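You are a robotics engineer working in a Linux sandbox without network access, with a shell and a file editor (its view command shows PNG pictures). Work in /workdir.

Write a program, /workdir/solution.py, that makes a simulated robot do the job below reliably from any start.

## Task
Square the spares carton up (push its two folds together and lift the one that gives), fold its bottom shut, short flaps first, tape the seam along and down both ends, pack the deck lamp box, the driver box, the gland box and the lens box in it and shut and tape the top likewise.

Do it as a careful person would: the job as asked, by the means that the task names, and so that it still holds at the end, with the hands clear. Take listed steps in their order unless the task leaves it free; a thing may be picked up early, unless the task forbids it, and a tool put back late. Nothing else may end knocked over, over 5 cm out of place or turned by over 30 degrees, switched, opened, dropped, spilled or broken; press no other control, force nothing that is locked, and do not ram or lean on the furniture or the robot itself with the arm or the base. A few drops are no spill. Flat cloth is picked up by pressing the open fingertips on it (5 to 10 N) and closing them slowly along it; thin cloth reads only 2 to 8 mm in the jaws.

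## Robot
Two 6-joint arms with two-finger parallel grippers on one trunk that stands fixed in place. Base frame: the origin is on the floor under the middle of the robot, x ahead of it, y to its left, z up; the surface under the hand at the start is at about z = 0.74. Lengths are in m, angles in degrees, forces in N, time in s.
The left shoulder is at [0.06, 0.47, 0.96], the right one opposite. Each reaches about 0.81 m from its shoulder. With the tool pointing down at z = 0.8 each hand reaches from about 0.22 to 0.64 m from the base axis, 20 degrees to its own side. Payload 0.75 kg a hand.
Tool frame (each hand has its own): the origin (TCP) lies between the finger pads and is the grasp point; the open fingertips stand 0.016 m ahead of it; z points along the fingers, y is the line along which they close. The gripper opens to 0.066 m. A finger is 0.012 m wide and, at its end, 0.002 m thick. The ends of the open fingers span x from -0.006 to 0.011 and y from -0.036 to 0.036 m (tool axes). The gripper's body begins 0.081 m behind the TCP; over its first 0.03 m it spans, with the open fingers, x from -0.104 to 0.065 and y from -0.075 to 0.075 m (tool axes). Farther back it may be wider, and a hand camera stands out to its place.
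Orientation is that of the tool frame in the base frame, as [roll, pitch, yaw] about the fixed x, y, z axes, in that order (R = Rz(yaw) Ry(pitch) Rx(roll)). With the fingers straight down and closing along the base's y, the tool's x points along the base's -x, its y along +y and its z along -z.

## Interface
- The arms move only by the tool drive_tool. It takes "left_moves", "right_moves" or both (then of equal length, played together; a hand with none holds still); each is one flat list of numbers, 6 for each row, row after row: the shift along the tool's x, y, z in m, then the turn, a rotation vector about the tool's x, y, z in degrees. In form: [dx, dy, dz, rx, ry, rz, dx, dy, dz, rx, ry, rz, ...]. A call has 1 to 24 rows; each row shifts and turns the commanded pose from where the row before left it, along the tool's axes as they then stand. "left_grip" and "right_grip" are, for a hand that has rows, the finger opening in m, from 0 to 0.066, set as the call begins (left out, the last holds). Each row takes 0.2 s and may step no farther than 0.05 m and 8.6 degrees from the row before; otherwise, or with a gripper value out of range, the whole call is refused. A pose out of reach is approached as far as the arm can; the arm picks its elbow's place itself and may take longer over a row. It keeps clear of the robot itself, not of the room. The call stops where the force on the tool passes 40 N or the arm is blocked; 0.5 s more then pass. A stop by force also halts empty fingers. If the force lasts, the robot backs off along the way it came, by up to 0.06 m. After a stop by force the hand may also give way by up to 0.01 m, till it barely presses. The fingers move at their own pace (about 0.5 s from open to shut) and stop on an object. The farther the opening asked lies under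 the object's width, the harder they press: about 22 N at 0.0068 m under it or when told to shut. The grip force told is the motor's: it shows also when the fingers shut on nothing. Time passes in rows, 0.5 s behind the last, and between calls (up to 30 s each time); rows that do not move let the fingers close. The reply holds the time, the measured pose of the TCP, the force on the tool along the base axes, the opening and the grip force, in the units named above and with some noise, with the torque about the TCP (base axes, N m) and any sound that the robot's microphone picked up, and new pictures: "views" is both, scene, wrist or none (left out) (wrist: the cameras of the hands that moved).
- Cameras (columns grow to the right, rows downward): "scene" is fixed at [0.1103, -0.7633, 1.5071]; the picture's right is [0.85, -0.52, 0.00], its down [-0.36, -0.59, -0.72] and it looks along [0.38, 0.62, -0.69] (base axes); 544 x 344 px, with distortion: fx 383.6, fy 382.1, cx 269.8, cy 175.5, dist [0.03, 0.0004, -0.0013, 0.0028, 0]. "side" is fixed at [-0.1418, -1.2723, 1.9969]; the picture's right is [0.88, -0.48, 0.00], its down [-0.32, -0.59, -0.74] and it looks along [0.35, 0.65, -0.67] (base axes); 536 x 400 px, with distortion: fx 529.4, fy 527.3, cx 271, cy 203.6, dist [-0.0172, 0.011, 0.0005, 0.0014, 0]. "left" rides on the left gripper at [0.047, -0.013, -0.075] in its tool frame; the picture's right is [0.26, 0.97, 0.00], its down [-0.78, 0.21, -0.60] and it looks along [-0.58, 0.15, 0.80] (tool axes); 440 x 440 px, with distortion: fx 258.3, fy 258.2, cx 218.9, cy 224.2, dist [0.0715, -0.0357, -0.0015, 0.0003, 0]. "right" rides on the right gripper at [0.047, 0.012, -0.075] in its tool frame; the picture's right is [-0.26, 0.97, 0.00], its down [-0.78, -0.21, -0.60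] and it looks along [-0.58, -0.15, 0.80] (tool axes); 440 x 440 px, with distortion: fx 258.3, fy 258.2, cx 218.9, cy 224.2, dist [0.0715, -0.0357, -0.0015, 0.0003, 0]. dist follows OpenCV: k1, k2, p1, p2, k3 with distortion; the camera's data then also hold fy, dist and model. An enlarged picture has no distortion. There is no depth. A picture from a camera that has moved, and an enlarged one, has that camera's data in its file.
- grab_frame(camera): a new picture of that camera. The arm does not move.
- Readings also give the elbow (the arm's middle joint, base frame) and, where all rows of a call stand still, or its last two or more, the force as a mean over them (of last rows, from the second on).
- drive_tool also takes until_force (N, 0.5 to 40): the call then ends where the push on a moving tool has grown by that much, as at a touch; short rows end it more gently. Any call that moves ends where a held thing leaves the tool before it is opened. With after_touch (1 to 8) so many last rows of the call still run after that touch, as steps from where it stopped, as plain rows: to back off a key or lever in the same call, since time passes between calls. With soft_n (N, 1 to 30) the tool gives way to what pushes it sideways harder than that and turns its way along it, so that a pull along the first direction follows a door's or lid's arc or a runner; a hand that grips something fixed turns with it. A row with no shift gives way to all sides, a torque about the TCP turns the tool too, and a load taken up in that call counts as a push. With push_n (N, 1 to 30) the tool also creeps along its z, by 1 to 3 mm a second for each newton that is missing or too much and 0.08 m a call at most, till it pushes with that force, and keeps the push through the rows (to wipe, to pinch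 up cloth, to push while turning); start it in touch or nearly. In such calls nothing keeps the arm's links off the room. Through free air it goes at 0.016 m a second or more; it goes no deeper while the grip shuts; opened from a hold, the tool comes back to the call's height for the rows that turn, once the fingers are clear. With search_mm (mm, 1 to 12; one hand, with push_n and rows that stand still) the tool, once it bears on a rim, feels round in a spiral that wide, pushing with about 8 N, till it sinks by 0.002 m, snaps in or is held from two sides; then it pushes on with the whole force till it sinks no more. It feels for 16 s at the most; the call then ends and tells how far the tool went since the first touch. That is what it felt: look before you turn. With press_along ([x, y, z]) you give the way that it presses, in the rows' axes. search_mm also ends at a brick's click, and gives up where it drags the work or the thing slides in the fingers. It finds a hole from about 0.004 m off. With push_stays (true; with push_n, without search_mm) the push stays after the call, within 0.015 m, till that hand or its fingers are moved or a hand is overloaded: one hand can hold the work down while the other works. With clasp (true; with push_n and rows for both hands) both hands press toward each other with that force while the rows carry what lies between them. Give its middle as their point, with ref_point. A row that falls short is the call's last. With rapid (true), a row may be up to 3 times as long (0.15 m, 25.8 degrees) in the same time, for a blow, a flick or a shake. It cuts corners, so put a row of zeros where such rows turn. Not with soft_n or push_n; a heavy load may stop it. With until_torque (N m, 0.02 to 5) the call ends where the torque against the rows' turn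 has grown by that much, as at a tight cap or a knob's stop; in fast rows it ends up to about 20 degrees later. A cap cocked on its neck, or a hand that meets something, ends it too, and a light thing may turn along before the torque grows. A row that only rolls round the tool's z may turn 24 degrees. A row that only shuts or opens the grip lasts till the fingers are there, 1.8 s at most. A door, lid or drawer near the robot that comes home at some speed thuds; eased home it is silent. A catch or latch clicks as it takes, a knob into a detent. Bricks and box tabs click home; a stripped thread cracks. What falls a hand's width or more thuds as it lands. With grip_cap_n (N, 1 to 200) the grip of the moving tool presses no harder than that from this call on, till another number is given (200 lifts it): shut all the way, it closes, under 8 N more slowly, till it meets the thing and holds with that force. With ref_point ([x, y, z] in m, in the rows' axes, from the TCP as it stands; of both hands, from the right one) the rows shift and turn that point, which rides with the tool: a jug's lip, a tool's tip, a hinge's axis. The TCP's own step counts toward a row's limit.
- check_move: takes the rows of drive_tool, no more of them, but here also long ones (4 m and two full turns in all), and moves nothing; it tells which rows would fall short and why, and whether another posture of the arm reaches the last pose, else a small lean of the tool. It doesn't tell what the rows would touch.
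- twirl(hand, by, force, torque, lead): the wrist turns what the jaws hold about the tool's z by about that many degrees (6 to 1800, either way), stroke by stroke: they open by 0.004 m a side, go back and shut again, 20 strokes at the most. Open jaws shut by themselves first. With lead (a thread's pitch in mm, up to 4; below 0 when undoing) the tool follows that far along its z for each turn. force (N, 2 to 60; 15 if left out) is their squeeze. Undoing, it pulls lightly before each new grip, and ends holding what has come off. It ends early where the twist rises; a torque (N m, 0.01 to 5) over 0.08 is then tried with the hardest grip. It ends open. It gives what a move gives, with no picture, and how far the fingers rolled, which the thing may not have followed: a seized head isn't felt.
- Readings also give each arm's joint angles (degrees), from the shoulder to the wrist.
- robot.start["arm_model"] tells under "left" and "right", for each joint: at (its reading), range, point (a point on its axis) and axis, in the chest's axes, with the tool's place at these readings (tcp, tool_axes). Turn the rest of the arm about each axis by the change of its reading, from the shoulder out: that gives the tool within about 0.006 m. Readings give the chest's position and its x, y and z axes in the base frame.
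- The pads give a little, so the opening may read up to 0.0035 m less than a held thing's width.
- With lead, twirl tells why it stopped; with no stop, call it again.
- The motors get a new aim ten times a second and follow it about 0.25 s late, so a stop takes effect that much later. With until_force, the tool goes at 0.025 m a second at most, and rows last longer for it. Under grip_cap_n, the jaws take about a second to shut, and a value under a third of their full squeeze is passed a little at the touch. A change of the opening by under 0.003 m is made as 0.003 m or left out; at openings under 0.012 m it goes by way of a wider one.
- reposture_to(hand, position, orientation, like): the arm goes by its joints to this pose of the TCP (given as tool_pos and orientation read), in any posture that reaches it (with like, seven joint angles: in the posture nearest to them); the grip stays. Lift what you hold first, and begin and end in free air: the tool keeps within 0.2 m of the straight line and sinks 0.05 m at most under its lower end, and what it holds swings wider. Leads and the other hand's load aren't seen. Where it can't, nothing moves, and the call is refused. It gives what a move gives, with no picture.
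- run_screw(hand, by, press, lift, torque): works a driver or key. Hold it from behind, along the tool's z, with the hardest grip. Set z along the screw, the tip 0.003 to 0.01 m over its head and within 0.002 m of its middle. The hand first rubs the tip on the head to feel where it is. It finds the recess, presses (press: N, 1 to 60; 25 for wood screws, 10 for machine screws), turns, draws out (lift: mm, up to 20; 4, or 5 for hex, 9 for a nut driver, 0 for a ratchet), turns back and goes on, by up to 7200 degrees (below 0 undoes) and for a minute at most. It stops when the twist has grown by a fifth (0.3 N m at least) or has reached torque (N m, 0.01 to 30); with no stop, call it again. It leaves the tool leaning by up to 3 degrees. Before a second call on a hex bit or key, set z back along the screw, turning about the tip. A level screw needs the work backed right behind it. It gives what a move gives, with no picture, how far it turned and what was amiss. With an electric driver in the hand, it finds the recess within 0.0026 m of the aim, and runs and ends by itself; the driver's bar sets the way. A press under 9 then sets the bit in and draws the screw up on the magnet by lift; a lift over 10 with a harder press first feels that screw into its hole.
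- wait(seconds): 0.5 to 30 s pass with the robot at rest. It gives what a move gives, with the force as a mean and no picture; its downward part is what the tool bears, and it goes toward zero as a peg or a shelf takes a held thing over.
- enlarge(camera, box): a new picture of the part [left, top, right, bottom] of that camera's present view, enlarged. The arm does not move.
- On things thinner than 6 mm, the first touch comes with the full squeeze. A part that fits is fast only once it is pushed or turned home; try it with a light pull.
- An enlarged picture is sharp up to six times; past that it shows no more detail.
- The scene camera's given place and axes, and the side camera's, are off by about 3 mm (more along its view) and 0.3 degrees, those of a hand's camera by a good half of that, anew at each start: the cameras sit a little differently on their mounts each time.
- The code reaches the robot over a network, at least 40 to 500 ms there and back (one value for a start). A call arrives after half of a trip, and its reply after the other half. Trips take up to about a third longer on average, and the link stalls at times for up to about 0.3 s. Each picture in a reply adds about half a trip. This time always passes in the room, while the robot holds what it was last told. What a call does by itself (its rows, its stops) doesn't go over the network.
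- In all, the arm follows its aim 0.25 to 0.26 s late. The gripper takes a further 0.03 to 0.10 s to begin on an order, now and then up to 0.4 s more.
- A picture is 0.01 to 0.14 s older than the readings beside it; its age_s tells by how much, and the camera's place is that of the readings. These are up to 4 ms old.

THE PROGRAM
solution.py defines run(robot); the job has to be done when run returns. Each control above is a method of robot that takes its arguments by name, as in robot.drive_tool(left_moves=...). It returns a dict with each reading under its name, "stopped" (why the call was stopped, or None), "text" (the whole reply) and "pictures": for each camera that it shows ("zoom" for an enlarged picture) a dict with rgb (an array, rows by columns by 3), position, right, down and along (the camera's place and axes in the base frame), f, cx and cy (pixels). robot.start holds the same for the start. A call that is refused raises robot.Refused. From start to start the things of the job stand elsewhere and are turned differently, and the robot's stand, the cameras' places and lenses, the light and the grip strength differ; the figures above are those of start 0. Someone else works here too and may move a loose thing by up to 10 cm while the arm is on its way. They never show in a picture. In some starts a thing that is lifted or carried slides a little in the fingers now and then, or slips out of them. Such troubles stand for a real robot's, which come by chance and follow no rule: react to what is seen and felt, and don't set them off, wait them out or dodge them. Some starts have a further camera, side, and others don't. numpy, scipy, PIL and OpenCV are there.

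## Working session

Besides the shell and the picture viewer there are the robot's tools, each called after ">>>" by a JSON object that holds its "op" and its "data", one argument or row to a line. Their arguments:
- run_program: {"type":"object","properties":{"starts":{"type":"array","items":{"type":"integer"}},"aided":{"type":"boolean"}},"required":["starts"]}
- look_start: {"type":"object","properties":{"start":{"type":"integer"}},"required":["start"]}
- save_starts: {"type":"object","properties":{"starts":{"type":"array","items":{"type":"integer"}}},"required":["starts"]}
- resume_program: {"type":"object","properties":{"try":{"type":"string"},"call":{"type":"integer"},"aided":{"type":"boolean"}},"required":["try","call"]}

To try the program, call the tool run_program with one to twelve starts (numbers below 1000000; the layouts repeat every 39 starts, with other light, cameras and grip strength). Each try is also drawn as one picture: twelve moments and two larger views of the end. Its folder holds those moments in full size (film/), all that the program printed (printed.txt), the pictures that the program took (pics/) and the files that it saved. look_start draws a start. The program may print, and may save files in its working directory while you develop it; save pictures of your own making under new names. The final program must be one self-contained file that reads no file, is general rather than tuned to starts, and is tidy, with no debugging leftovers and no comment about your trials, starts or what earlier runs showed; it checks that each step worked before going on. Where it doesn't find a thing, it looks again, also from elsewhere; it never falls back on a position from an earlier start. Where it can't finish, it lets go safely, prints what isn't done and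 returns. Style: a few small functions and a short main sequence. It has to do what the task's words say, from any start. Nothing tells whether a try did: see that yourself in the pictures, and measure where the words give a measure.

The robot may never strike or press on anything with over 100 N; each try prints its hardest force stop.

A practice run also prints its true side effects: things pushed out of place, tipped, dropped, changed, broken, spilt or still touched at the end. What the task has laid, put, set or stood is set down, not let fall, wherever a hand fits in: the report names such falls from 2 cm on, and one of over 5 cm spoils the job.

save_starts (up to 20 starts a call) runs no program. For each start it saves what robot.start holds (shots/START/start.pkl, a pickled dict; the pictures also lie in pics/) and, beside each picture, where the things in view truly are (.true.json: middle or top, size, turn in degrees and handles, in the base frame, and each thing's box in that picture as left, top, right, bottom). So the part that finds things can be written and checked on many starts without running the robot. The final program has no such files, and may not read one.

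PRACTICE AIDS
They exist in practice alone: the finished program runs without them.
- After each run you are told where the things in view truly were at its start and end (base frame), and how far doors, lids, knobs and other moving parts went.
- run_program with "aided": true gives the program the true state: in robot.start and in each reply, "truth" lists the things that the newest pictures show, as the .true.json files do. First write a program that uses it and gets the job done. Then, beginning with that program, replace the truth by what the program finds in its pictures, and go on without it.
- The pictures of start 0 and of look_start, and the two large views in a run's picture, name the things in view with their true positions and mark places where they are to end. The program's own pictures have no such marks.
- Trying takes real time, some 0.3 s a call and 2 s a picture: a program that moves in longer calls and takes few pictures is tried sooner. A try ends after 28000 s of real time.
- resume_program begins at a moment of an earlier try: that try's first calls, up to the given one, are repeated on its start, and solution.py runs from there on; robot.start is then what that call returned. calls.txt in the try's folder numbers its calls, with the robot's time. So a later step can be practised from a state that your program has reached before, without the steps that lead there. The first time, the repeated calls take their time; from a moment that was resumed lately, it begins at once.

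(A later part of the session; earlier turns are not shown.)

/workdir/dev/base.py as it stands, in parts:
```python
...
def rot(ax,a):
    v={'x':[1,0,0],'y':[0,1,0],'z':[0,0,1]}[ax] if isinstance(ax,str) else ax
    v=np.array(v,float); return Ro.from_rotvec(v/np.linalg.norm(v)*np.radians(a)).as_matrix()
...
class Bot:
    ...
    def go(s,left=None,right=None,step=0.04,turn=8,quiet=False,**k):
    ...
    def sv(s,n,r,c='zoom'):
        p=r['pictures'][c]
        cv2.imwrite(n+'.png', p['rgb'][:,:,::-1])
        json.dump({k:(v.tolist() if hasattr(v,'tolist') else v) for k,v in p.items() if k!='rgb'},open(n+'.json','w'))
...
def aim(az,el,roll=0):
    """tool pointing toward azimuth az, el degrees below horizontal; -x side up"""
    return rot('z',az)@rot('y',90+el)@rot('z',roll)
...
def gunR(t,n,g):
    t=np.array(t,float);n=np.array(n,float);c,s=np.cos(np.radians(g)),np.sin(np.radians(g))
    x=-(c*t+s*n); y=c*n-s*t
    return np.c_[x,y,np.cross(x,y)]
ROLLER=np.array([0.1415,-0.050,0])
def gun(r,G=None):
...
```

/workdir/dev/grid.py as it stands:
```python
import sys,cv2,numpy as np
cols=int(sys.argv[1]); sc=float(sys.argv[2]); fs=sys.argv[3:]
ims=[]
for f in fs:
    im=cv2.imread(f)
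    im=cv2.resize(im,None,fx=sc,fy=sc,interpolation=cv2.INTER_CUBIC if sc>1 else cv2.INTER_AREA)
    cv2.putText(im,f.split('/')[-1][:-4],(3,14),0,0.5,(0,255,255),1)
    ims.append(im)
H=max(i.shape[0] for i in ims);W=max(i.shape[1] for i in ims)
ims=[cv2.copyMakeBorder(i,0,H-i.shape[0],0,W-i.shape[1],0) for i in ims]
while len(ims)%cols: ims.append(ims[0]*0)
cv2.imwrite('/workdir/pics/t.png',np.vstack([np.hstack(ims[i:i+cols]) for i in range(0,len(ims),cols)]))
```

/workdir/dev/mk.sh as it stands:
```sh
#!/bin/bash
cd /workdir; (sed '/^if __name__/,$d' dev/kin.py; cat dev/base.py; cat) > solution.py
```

View /workdir/pics/t.png

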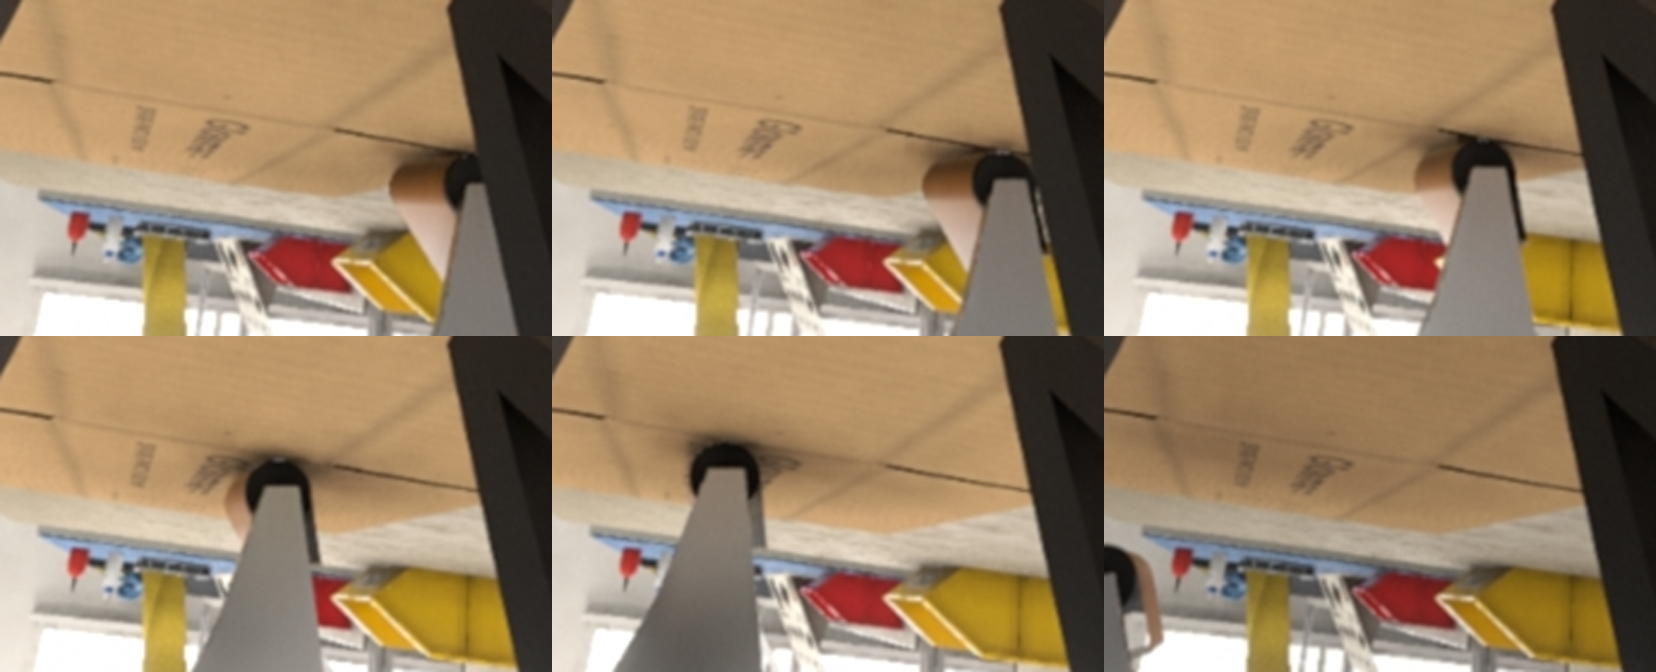

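```bash
cd /workdir; dev/mk.sh <<'EOF'
def run(robot):
    b=Bot(robot); b.cams=robot.start['pictures']
    G0=rot('z',10); R0=aim(10,78); TG=G0.T@R0; hg=np.array([-0.045,-0.018,0.003])
    def at(P,G):
        p=np.array(P)+G@(hg-ROLLER); return p,G@TG
    G=gunR([-1,0,0],[0,0,1],70); Gc=rot('x',-6)@G
    b.cmd['right']=at([0.32,-0.27,0.795],rot('x',-8)@G)
    n=0
    for y,g,z in ((-0.172,70,0.733),(-0.27,115,0.735)):
        G=gunR([-1,0,0],[0,0,1],g); Gc=rot('x',-6)@G
        r=b.go(right=at([0.40,y,0.78],Gc),step=0.02); gun(r,G)
        r=b.go(right=at([0.40,y,z],Gc),step=0.008); gun(r,G)
        r=robot.wait(seconds=1)
        b.sv(f'l{n}',robot.grab_frame(camera='left'),'left'); n+=1
        for x in (0.36,0.31):
            r=b.go(right=at([x,y,z+0.003],Gc),step=0.008); gun(r,G)
            b.sv(f'l{n}',robot.grab_frame(camera='left'),'left'); n+=1
        r=b.go(right=at([x-0.01,y,z+0.07],Gc),step=0.008); gun(r,G)
        b.sv(f'l{n}',robot.grab_frame(camera='left'),'left'); n+=1
EOF
```

```text
(no output)
```

>>> {"op": "resume_program", "data": {
  "try": "014_start10",
  "call": 50,
  "aided": true
}}

```text
start 10: the program ran to its end; ended at 91 s after 20 calls; force stops 0; side effects: wj carton left is still touched; wj gun is still touched; picture: runs/015_start10/film.png
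truly, at the start (base frame, m): spares carton middle [0.38, -0.175, 0.742], turned -90.0 degrees; deck lamp box middle [0.283, 0.039, 0.761], turned -50.0 degrees; spares carton inside top [0.335, -0.175, 0.818], turned -90.0 degrees; driver box middle [0.468, 0.174, 0.755], turned -34.0 degrees; gland box middle [0.332, 0.234, 0.756], turned 122.0 degrees; lens box middle [0.59, 0.064, 0.753], turned 79.0 degrees; spares carton left bottom flap middle [0.295, -0.14, 0.748], turned to 0.0 degrees (shut 90.0, open 0.0); spares carton left wall middle [0.38, -0.14, 0.748], turned to 2.0 degrees (shut 90.0, open 0.0); spares carton front bottom flap middle [0.291, -0.175, 0.742], turned to 0.0 degrees (shut 90.0, open 0.0); spares carton left top flap middle [0.465, -0.14, 0.748], turned to 0.0 degrees (shut 90.0, open 0.0); spares carton back bottom flap middle [0.291, -0.325, 0.751], turned to 0.0 degrees (shut 90.0, open 0.0); spares carton front top flap middle [0.469, -0.175, 0.742], turned to 0.0 degrees (shut 90.0, open 0.0); spares carton back wall middle [0.38, -0.325, 0.751], turned to 178.0 degrees (shut 90.0, open 0.0); spares carton right bottom flap middle [0.295, -0.36, 0.744], turned to -0.0 degrees (shut 90.0, open 0.0); spares carton right wall middle [0.38, -0.36, 0.744], turned to 2.0 degrees (shut 90.0, open 0.0); spares carton back top flap middle [0.469, -0.325, 0.751], turned to 0.0 degrees (shut 90.0, open 0.0)
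truly, at the end (base frame, m): spares carton middle [0.382, -0.18, 0.742], turned -90.0 degrees; deck lamp box middle [0.283, 0.039, 0.761], turned -50.0 degrees; spares carton inside top [0.337, -0.18, 0.818], turned -90.0 degrees; driver box middle [0.468, 0.174, 0.755], turned -34.0 degrees; gland box middle [0.332, 0.234, 0.756], turned 122.0 degrees; lens box middle [0.59, 0.064, 0.753], turned 79.0 degrees; spares carton left wall middle [0.382, -0.145, 0.748], turned to 2.0 degrees (shut 90.0, open 0.0); red tape gun middle [0.423, -0.262, 0.923], turned 179.0 degrees; spares carton left bottom flap middle [0.297, -0.145, 0.748], turned to 0.0 degrees (shut 90.0, open 0.0); spares carton left top flap middle [0.467, -0.146, 0.748], turned to 0.0 degrees (shut 90.0, open 0.0); spares carton front bottom flap middle [0.293, -0.18, 0.742], turned to 0.1 degrees (shut 90.0, open 0.0); spares carton front top flap middle [0.471, -0.181, 0.742], turned to 0.1 degrees (shut 90.0, open 0.0); spares carton back wall middle [0.381, -0.33, 0.751], turned to 178.0 degrees (shut 90.0, open 0.0); spares carton back top flap middle [0.47, -0.331, 0.751], turned to 0.4 degrees (shut 90.0, open 0.0); spares carton right top flap middle [0.466, -0.366, 0.744], turned to -0.0 degrees (shut 90.0, open 0.0); spares carton right wall middle [0.381, -0.366, 0.744], turned to 2.0 degrees (shut 90.0, open 0.0)
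truly, parts that move: spares carton left bottom flap turns from 90 (shut) to 0 (open) degrees: 0 at the start, 0 to 0 on the way, 0 at the end; spares carton left wall turns from 90 (shut) to 0 (open) degrees: 2 at the start, 2 to 2 on the way, 2 at the end; spares carton front bottom flap turns from 90 (shut) to 0 (open) degrees: 0 at the start, 0 to 0.1 on the way, 0.1 at the end; spares carton left top flap turns from 90 (shut) to 0 (open) degrees: 0 at the start, 0 to 0 on the way, 0 at the end; spares carton back bottom flap turns from 90 (shut) to 0 (open) degrees: 0 at the start, 0 to 0 on the way, 0 at the end; spares carton front top flap turns from 90 (shut) to 0 (open) degrees: 0 at the start, 0 to 0.1 on the way, 0.1 at the end; spares carton back wall turns from 90 (shut) to 0 (open) degrees: 178 at the start, 178 to 178 on the way, 178 at the end; spares carton right bottom flap turns from 90 (shut) to 0 (open) degrees: -0 at the start, -0 to -0 on the way, -0 at the end
```

```bash
cd /workdir/runs/$(ls /workdir/runs | tail -1); cat log.txt | cut -c1-110; python3 /workdir/dev/grid.py 4 0.9 l?.png
```

```text
t 67.4 right [ 0.362  -0.1588  0.9627] err [-0.0043 -0.0033 -0.0028] [-0.1  0.8  0.2] F [-3.1, -2.6, -3.4] w 0
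   gun 91 roller [ 0.4059 -0.1569  0.801 ] dG [2. 1. 1.] in tool: c [-0.026   0.0395  0.0043] h [ 0.0627  0.02
t 69.2 right [ 0.3684 -0.1563  0.9243] err [ 0.0021 -0.0008  0.0058] [ 0.6 -0.1 -0.1] F [-1.5, -0.3, 2.5] w 0.
   gun 92 roller [ 0.4171 -0.1563  0.763 ] dG [1. 0. 1.] in tool: c [-0.0272  0.0417  0.0042] h [ 0.0617  0.02
t 72.7 right [ 0.3311 -0.1549  0.924 ] err [0.0048 0.0006 0.0025] [ 1.  -0.6  0.1] F [4.6, 0.9, 2.0] w 0.0217 
   gun 92 roller [ 0.3832 -0.1529  0.763 ] dG [ 2. -0.  1.] in tool: c [-0.0276  0.0428  0.0046] h [ 0.0608  0
t 74.8 right [ 0.2808 -0.1543  0.9241] err [0.0045 0.0012 0.0026] [ 0.9 -0.7  0. ] F [5.1, 1.9, 2.6] w 0.0217 
   gun 92 roller [ 0.3353 -0.1533  0.763 ] dG [ 1. -0.  1.] in tool: c [-0.0285  0.0448  0.0054] h [ 0.0602  0
t 77.3 right [ 0.2647 -0.1587  0.9767] err [-0.0016 -0.0032 -0.0118] [-0.8  2.1  0.1] F [0.5, -1.1, -9.0] w 0.
   gun 91 roller [ 0.3023 -0.1586  0.8141] dG [1. 3. 0.] in tool: c [-0.0256  0.0392  0.0054] h [ 0.0639  0.02
t 80.8 right [ 0.5045 -0.2556  0.9312] err [-0.0033  0.0011 -0.0038] [-0.  -0.   0.2] F [-6.1, 0.5, -3.5] w 0.
   gun 92 roller [ 0.411  -0.2559  0.8008] dG [ 2.  0. -0.] in tool: c [-0.017   0.0217  0.0017] h [ 0.0711  0
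t 82.5 right [ 0.5055 -0.2556  0.8923] err [-0.0023  0.0011  0.0023] [0.5 1.2 0.1] F [-4.6, -0.1, 3.4] w 0.021
   gun 92 roller [ 0.4096 -0.2559  0.7653] dG [ 2.  2. -0.] in tool: c [-0.0158  0.0216  0.0011] h [ 0.0722  0
t 86.0 right [ 0.4686 -0.2566  0.8845] err [ 0.0008  0.0001 -0.0085] [ 0.6  3.5 -0.5] F [5.4, -0.3, -1.9] w 0.
   gun 90 roller [ 0.364  -0.2583  0.7659] dG [ 1.  6. -0.] in tool: c [-0.0156  0.0214  0.0011] h [ 0.0737  0
t 88.1 right [ 0.4181 -0.2569  0.8857] err [ 0.0003 -0.0002 -0.0073] [ 0.5  3.  -0.4] F [5.1, 0.2, -3.4] w 0.0
   gun 90 roller [ 0.3169 -0.2596  0.7657] dG [ 1.  6. -0.] in tool: c [-0.0147  0.0235  0.0013] h [ 0.0745  0
t 90.5 right [ 0.4093 -0.2573  0.9472] err [ 0.0015 -0.0006 -0.0128] [-0.   1.2  0.2] F [5.0, 1.0, -6.0] w 0.0
   gun 90 roller [ 0.3125 -0.262   0.8214] dG [0. 3. 0.] in tool: c [-0.0161  0.0231  0.0012] h [ 0.0734  0.00
```

View /workdir/pics/t.png

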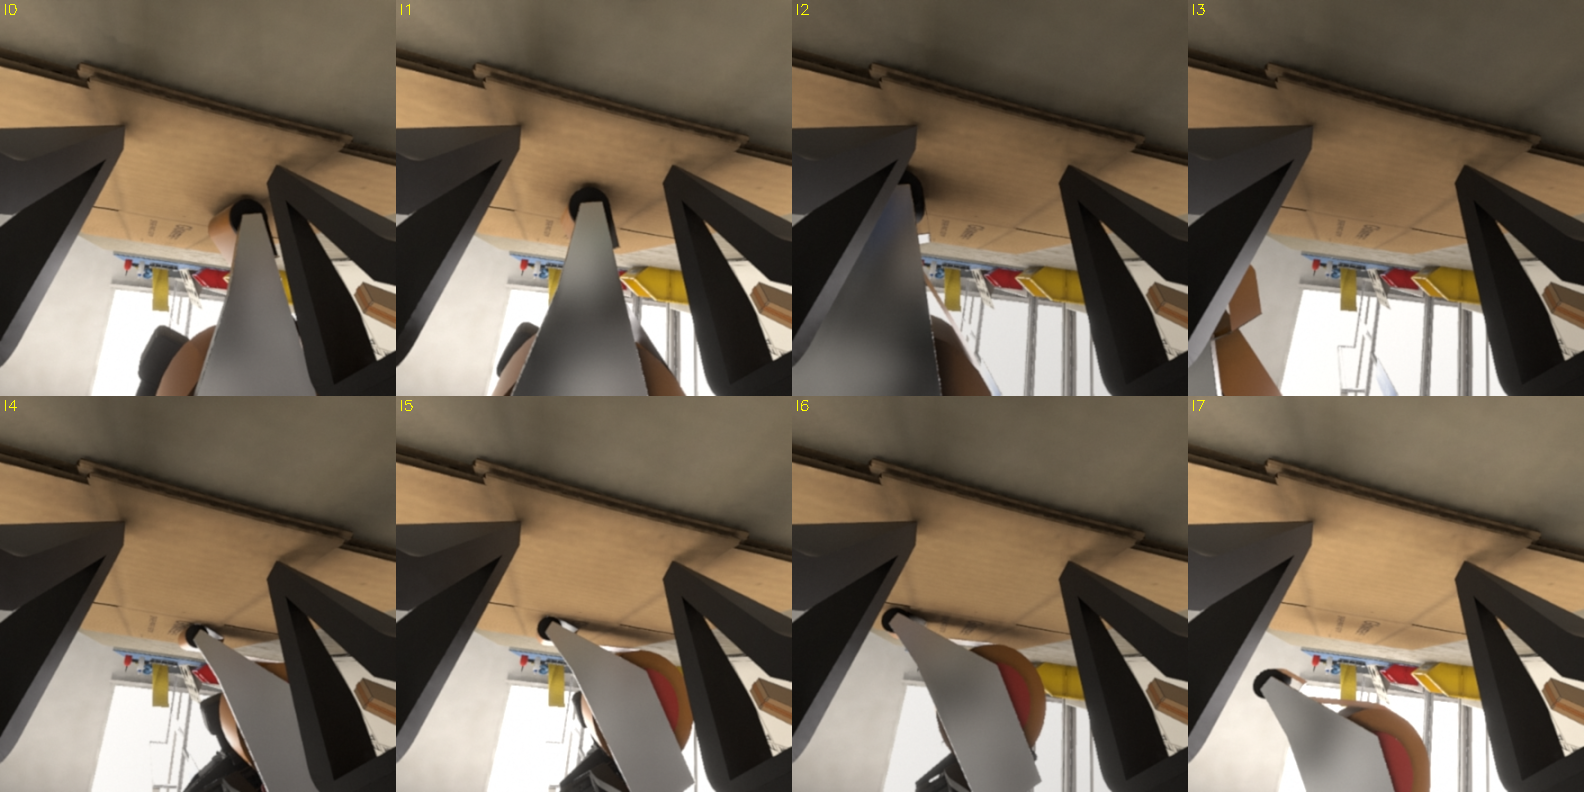

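```bash
cd /workdir; ls; ls runs; cat dev/kin.py dev/base.py dev/mk.sh dev/grid.py dev/vis.py
```

```text
dev
pics
runs
shots
solution.py
start0
003_start7
004_start7
005_start7
006_start10
007_start10
008_start10
009_start10
010_start10
011_start7
012_start10
013_start10
014_start10
015_start10
import numpy as np
from scipy.spatial.transform import Rotation as Ro
def Rx(a): c,s=np.cos(a),np.sin(a); return np.array([[1,0,0],[0,c,-s],[0,s,c]])
def Ry(a): c,s=np.cos(a),np.sin(a); return np.array([[c,0,s],[0,1,0],[-s,0,c]])
def Rz(a): c,s=np.cos(a),np.sin(a); return np.array([[c,-s,0],[s,c,0],[0,0,1]])
SH={'left':np.array([0.06,0.47,0.96]),'right':np.array([0.06,-0.47,0.96])}
L1=np.hypot(0.05955,0.3); A1=np.arctan2(0.05955,0.3); L2=0.3; L3=0.1997
def fk(h,q):
    s=1 if h=='right' else -1
    q=np.radians(q)
    R=Rz(s*q[0])@Ry(q[1]); e=SH[h]+R@[0.05955,0,0.3]
    R=R@Ry(q[2]); w=e+R@[0,0,L2]
    R=R@Rz(s*q[3])@Ry(q[4])@Rz(s*q[5])
    return w+R@[0,0,L3],R,e,w
def ik(h,p,R,flip=False):
    s=1 if h=='right' else -1
    d=np.array(p)-R[:,2]*L3-SH[h]; D=np.linalg.norm(d)
    if D>L1+L2-1e-4: return None
    q1=np.arctan2(d[1],d[0]); pol=np.arctan2(np.hypot(d[0],d[1]),d[2])
    a=np.arccos((L1*L1+D*D-L2*L2)/(2*L1*D)); b=np.arccos((D*D-L1*L1-L2*L2)/(2*L1*L2))
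    q2=pol-a-A1; q3=b+A1
    M=(Rz(q1)@Ry(q2+q3)).T@R
    q5=np.arccos(np.clip(M[2,2],-1,1)); q4=np.arctan2(M[1,2],M[0,2]); q6=np.arctan2(M[2,1],-M[2,0])
    if flip: q5=-q5; q4-=np.pi*np.sign(q4); q6-=np.pi*np.sign(q6)
    return np.degrees([s*q1,q2,q3,s*q4,q5,s*q6])
if __name__=='__main__':
    import pickle
    for i in (0,2,5,7,38):
        st=pickle.load(open(f'/workdir/shots/{i}/start.pkl','rb'))
        for h in SH:
            q=np.array(st[h+'_joint angles'])[[0,1,3,4,5,6]]
            p,R,e,w=fk(h,q); R0=Ro.from_euler('xyz',st[h+'_orientation'],degrees=True).as_matrix()
            print(np.round(p-st[h+'_tool_pos'],4),np.round(Ro.from_matrix(R@R0.T).as_rotvec(degrees=True),1),np.round(ik(h,st[h+'_tool_pos'],R0)-q,1), np.round(np.array(st['arm_model'][h]['axis'][4])@(w-e)/L2,2),st['arm_model'][h]['point'][1])
    print(fk('right',[-43.6, 17.0, 101.2, 0.8, 63.4, -114.0])[0])
import numpy as np, cv2, json, time, os, sys
from scipy.spatial.transform import Rotation as Ro
np.set_printoptions(precision=4,suppress=True,linewidth=160)
def pose(r,h):
    return np.array(r[h+'_tool_pos']), Ro.from_euler('xyz',r[h+'_orientation'],degrees=True).as_matrix()
def rot(ax,a):
    v={'x':[1,0,0],'y':[0,1,0],'z':[0,0,1]}[ax] if isinstance(ax,str) else ax
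    v=np.array(v,float); return Ro.from_rotvec(v/np.linalg.norm(v)*np.radians(a)).as_matrix()
def down(yaw=0):
    return rot('z',yaw)@np.diag([-1.,1,-1])
def nrows(p,R,q,S,step,turn):
    rv=Ro.from_matrix(R.T@S).as_rotvec()
    return int(max(np.linalg.norm(q-p)/step,np.degrees(np.linalg.norm(rv))/turn))+1
def rows(p,R,q,S,n):
    rv=Ro.from_matrix(R.T@S).as_rotvec()
    out=[]
    for i in range(n):
        out+=list(R.T@(q-p)/n)+list(np.degrees(rv)/n)
        R=R@Ro.from_rotvec(rv/n).as_matrix()
    return [float(x) for x in out]
class Bot:
    def __init__(s,robot):
        s.rb=robot; s.r=robot.start; s.cmd={h:pose(s.r,h) for h in ('left','right')}; s.n=0
    def go(s,left=None,right=None,step=0.04,turn=8,quiet=False,**k):
        tg={h:(np.array(t[0],float),t[1] if t[1] is not None else s.cmd[h][1]) for h,t in (('left',left),('right',right)) if t is not None}
        n=max(nrows(*s.cmd[h],*tg[h],step,turn) for h in tg)
        R={h:rows(*s.cmd[h],*tg[h],n) for h in tg}
        for i in range(0,n,24):
            kk=dict(k)
            if i+24<n: kk.pop('views',None)
            s.r=r=s.rb.drive_tool(**{h+'_moves':R[h][6*i:6*i+144] for h in tg},**kk)
            if r['stopped']: break
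        for h in tg:
            a,B=pose(r,h)
            s.cmd[h]=tg[h] if not r['stopped'] else (a,B)
            if not quiet: print('t',r['t'],h,a,'err',np.round(a-tg[h][0],4),np.round(Ro.from_matrix(B@tg[h][1].T).as_rotvec(degrees=True),1),'F',r[h+'_ft_force'],'w',r[h+'_width'],r['stopped'] or '')
        return r
    def sv(s,n,r,c='zoom'):
        p=r['pictures'][c]
        cv2.imwrite(n+'.png', p['rgb'][:,:,::-1])
        json.dump({k:(v.tolist() if hasattr(v,'tolist') else v) for k,v in p.items() if k!='rgb'},open(n+'.json','w'))
    def zoom(s,n,cam,P,half):
        c=s.cams[cam] if cam in ('scene','side') else s.rb.grab_frame(camera=cam)['pictures'][cam]
        u,v=proj(c,P); H,W=c['rgb'].shape[:2]; hh=half*H/W
        u=min(max(u,half),W-half); v=min(max(v,hh),H-hh)
        r=s.rb.enlarge(camera=cam,box=[int(u-half),int(v-hh),int(u+half),int(v+hh)]); s.sv(n,r); return r
def proj(c,P):
    d=np.array(P,float)-c['position']; z=d@c['along']
    return np.array([c['cx']+c['f']*(d@c['right'])/z, c['cy']+c.get('fy',c['f'])*(d@c['down'])/z])
def aim(az,el,roll=0):
    """tool pointing toward azimuth az, el degrees below horizontal; -x side up"""
    return rot('z',az)@rot('y',90+el)@rot('z',roll)
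def truth(r):
    return {t['name'].replace('spares carton ',''):t for t in r.get('truth',[])}
def show(r):
    T=truth(r)
    print('   ',' | '.join('%s %s'%(''.join(w[0] for w in k.split()),v['now']) for k,v in sorted(T.items()) if 'now' in v), {k:T['spares carton'][k] for k in ('centre','yaw','tilt')} if 'spares carton' in T else '')
_log=open('log.txt','w')
def print(*a):
    _log.write(' '.join(str(x) for x in a)+'\n'); _log.flush()
def tip(p,R): return np.array(p,float)-0.016*R[:,2],R
def gunR(t,n,g):
    t=np.array(t,float);n=np.array(n,float);c,s=np.cos(np.radians(g)),np.sin(np.radians(g))
    x=-(c*t+s*n); y=c*n-s*t
    return np.c_[x,y,np.cross(x,y)]
ROLLER=np.array([0.1415,-0.050,0])
def gun(r,G=None):
    g=truth(r).get('red tape gun')
    if g:
        p,R=pose(r,'right'); c=np.array(g['centre']); h=np.array(g['handles'][0]); s=''
        if G is not None:
            d=(c-h)/np.linalg.norm(c-h); z=G[:,2]-d*(d@G[:,2]); z/=np.linalg.norm(z); y=np.cross(z,d)
            Gt=np.c_[d,y,z]@rot('z',-10.84); s=('roller',c+Gt@ROLLER,'dG',np.round(Ro.from_matrix(Gt@G.T).as_rotvec(degrees=True)))
        print('   gun',g['tilt'],*s,'in tool: c',R.T@(c-p),'h',R.T@(h-p),r['right_ft_torque'],[l for l in r['text'].split('\n') if 'sound' in l or 'hear' in l])
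#!/bin/bash
cd /workdir; (sed '/^if __name__/,$d' dev/kin.py; cat dev/base.py; cat) > solution.py
import sys,cv2,numpy as np
cols=int(sys.argv[1]); sc=float(sys.argv[2]); fs=sys.argv[3:]
ims=[]
for f in fs:
    im=cv2.imread(f)
    im=cv2.resize(im,None,fx=sc,fy=sc,interpolation=cv2.INTER_CUBIC if sc>1 else cv2.INTER_AREA)
    cv2.putText(im,f.split('/')[-1][:-4],(3,14),0,0.5,(0,255,255),1)
    ims.append(im)
H=max(i.shape[0] for i in ims);W=max(i.shape[1] for i in ims)
ims=[cv2.copyMakeBorder(i,0,H-i.shape[0],0,W-i.shape[1],0) for i in ims]
while len(ims)%cols: ims.append(ims[0]*0)
cv2.imwrite('/workdir/pics/t.png',np.vstack([np.hstack(ims[i:i+cols]) for i in range(0,len(ims),cols)]))
import numpy as np, cv2, json
from scipy.spatial.transform import Rotation as Ro
def load(f):
    c=json.load(open(f+'.json')); c={k:(np.array(v) if isinstance(v,list) else v) for k,v in c.items()}
    c['rgb']=cv2.imread(f+'.png')[:,:,::-1].copy(); return c
def project(c,P):
    d=np.asarray(P,float)-c['position']; z=d@c['along']; x=d@c['right']/z; y=d@c['down']/z
    if 'dist' in c:
        k1,k2,p1,p2,k3=c['dist']; r2=x*x+y*y; g=1+k1*r2+k2*r2*r2+k3*r2**3
        x,y=x*g+2*p1*x*y+p2*(r2+2*x*x), y*g+p1*(r2+2*y*y)+2*p2*x*y
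    return np.stack([c['cx']+c['f']*x,c['cy']+c.get('fy',c['f'])*y],-1)
def plan(c,o,ex,ey,xr,yr,res=0.0005,grid=0.02):
    X,Y=np.meshgrid(np.arange(xr[0],xr[1],res),np.arange(yr[1],yr[0],-res))
    P=np.array(o)+X[...,None]*np.array(ex)+Y[...,None]*np.array(ey)
    uv=project(c,P).astype(np.float32)
    im=cv2.remap(c['rgb'],uv[...,0],uv[...,1],cv2.INTER_CUBIC)[:,:,::-1].copy()
    if grid:
        for x in np.arange(np.ceil(xr[0]/grid)*grid,xr[1],grid):
            for y in np.arange(np.ceil(yr[0]/grid)*grid,yr[1],grid):
                p=(int(round((x-xr[0])/res)),int(round((yr[1]-y)/res)))
                cv2.circle(im,p,3 if abs(x)<1e-6 or abs(y)<1e-6 else 1,(0,255,0),-1)
    return im
```

```bash
cd /workdir; tail -n 80 solution.py; ls runs/007_start10 runs/007_start10/pics; cat runs/007_start10/calls.txt | cut -c1-200; ls start0/pics
```

```text
def rows(p,R,q,S,n):
    rv=Ro.from_matrix(R.T@S).as_rotvec()
    out=[]
    for i in range(n):
        out+=list(R.T@(q-p)/n)+list(np.degrees(rv)/n)
        R=R@Ro.from_rotvec(rv/n).as_matrix()
    return [float(x) for x in out]
class Bot:
    def __init__(s,robot):
        s.rb=robot; s.r=robot.start; s.cmd={h:pose(s.r,h) for h in ('left','right')}; s.n=0
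    def go(s,left=None,right=None,step=0.04,turn=8,quiet=False,**k):
        tg={h:(np.array(t[0],float),t[1] if t[1] is not None else s.cmd[h][1]) for h,t in (('left',left),('right',right)) if t is not None}
        n=max(nrows(*s.cmd[h],*tg[h],step,turn) for h in tg)
        R={h:rows(*s.cmd[h],*tg[h],n) for h in tg}
        for i in range(0,n,24):
            kk=dict(k)
            if i+24<n: kk.pop('views',None)
            s.r=r=s.rb.drive_tool(**{h+'_moves':R[h][6*i:6*i+144] for h in tg},**kk)
            if r['stopped']: break
        for h in tg:
            a,B=pose(r,h)
            s.cmd[h]=tg[h] if not r['stopped'] else (a,B)
            if not quiet: print('t',r['t'],h,a,'err',np.round(a-tg[h][0],4),np.round(Ro.from_matrix(B@tg[h][1].T).as_rotvec(degrees=True),1),'F',r[h+'_ft_force'],'w',r[h+'_width'],r['stopped'] or '')
        return r
    def sv(s,n,r,c='zoom'):
        p=r['pictures'][c]
        cv2.imwrite(n+'.png', p['rgb'][:,:,::-1])
        json.dump({k:(v.tolist() if hasattr(v,'tolist') else v) for k,v in p.items() if k!='rgb'},open(n+'.json','w'))
    def zoom(s,n,cam,P,half):
        c=s.cams[cam] if cam in ('scene','side') else s.rb.grab_frame(camera=cam)['pictures'][cam]
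        u,v=proj(c,P); H,W=c['rgb'].shape[:2]; hh=half*H/W
        u=min(max(u,half),W-half); v=min(max(v,hh),H-hh)
        r=s.rb.enlarge(camera=cam,box=[int(u-half),int(v-hh),int(u+half),int(v+hh)]); s.sv(n,r); return r
def proj(c,P):
    d=np.array(P,float)-c['position']; z=d@c['along']
    return np.array([c['cx']+c['f']*(d@c['right'])/z, c['cy']+c.get('fy',c['f'])*(d@c['down'])/z])
def aim(az,el,roll=0):
    """tool pointing toward azimuth az, el degrees below horizontal; -x side up"""
    return rot('z',az)@rot('y',90+el)@rot('z',roll)
def truth(r):
    return {t['name'].replace('spares carton ',''):t for t in r.get('truth',[])}
def show(r):
    T=truth(r)
    print('   ',' | '.join('%s %s'%(''.join(w[0] for w in k.split()),v['now']) for k,v in sorted(T.items()) if 'now' in v), {k:T['spares carton'][k] for k in ('centre','yaw','tilt')} if 'spares carton' in T else '')
_log=open('log.txt','w')
def print(*a):
    _log.write(' '.join(str(x) for x in a)+'\n'); _log.flush()
def tip(p,R): return np.array(p,float)-0.016*R[:,2],R
def gunR(t,n,g):
    t=np.array(t,float);n=np.array(n,float);c,s=np.cos(np.radians(g)),np.sin(np.radians(g))
    x=-(c*t+s*n); y=c*n-s*t
    return np.c_[x,y,np.cross(x,y)]
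ROLLER=np.array([0.1415,-0.050,0])
def gun(r,G=None):
    g=truth(r).get('red tape gun')
    if g:
        p,R=pose(r,'right'); c=np.array(g['centre']); h=np.array(g['handles'][0]); s=''
        if G is not None:
            d=(c-h)/np.linalg.norm(c-h); z=G[:,2]-d*(d@G[:,2]); z/=np.linalg.norm(z); y=np.cross(z,d)
            Gt=np.c_[d,y,z]@rot('z',-10.84); s=('roller',c+Gt@ROLLER,'dG',np.round(Ro.from_matrix(Gt@G.T).as_rotvec(degrees=True)))
        print('   gun',g['tilt'],*s,'in tool: c',R.T@(c-p),'h',R.T@(h-p),r['right_ft_torque'],[l for l in r['text'].split('\n') if 'sound' in l or 'hear' in l])
def run(robot):
    b=Bot(robot); b.cams=robot.start['pictures']
    G0=rot('z',10); R0=aim(10,78); TG=G0.T@R0; hg=np.array([-0.045,-0.018,0.003])
    def at(P,G):
        p=np.array(P)+G@(hg-ROLLER); return p,G@TG
    G=gunR([-1,0,0],[0,0,1],70); Gc=rot('x',-6)@G
    b.cmd['right']=at([0.32,-0.27,0.795],rot('x',-8)@G)
    n=0
    for y,g,z in ((-0.172,70,0.733),(-0.27,115,0.735)):
        G=gunR([-1,0,0],[0,0,1],g); Gc=rot('x',-6)@G
        r=b.go(right=at([0.40,y,0.78],Gc),step=0.02); gun(r,G)
        r=b.go(right=at([0.40,y,z],Gc),step=0.008); gun(r,G)
        r=robot.wait(seconds=1)
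        b.sv(f'l{n}',robot.grab_frame(camera='left'),'left'); n+=1
        for x in (0.36,0.31):
            r=b.go(right=at([x,y,z+0.003],Gc),step=0.008); gun(r,G)
            b.sv(f'l{n}',robot.grab_frame(camera='left'),'left'); n+=1
        r=b.go(right=at([x-0.01,y,z+0.07],Gc),step=0.008); gun(r,G)
        b.sv(f'l{n}',robot.grab_frame(camera='left'),'left'); n+=1
runs/007_start10:
calls.txt
film
film.png
log.txt
pics
printed.txt
solution.py

runs/007_start10/pics:
000_left.json
000_left.png
000_right.json
000_right.png
000_scene.json
000_scene.png
000_side.json
000_side.png
008_left.json
008_left.png
008_right.json
008_right.png
010_scene.json
010_scene.png
012_scene.json
012_scene.png
014_scene.json
014_scene.png
016_scene.json
016_scene.png
018_scene.json
018_scene.png
021_scene.json
021_scene.png
1 3.0 s drive_tool
2 4.2 s drive_tool
3 4.9 s drive_tool
4 5.7 s drive_tool
5 6.5 s drive_tool
6 7.3 s drive_tool
7 8.0 s drive_tool
8 9.3 s drive_tool
9 10.1 s drive_tool
10 10.9 s drive_tool
11 11.7 s drive_tool
12 12.7 s drive_tool
13 13.6 s drive_tool
14 14.9 s drive_tool
15 16.1 s drive_tool
16 17.3 s drive_tool
17 18.4 s drive_tool
18 19.7 s drive_tool
19 20.8 s drive_tool
20 22.0 s drive_tool
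000_left.json
000_left.png
000_right.json
000_right.png
000_scene.json
000_scene.png
000_side.json
000_side.png
```

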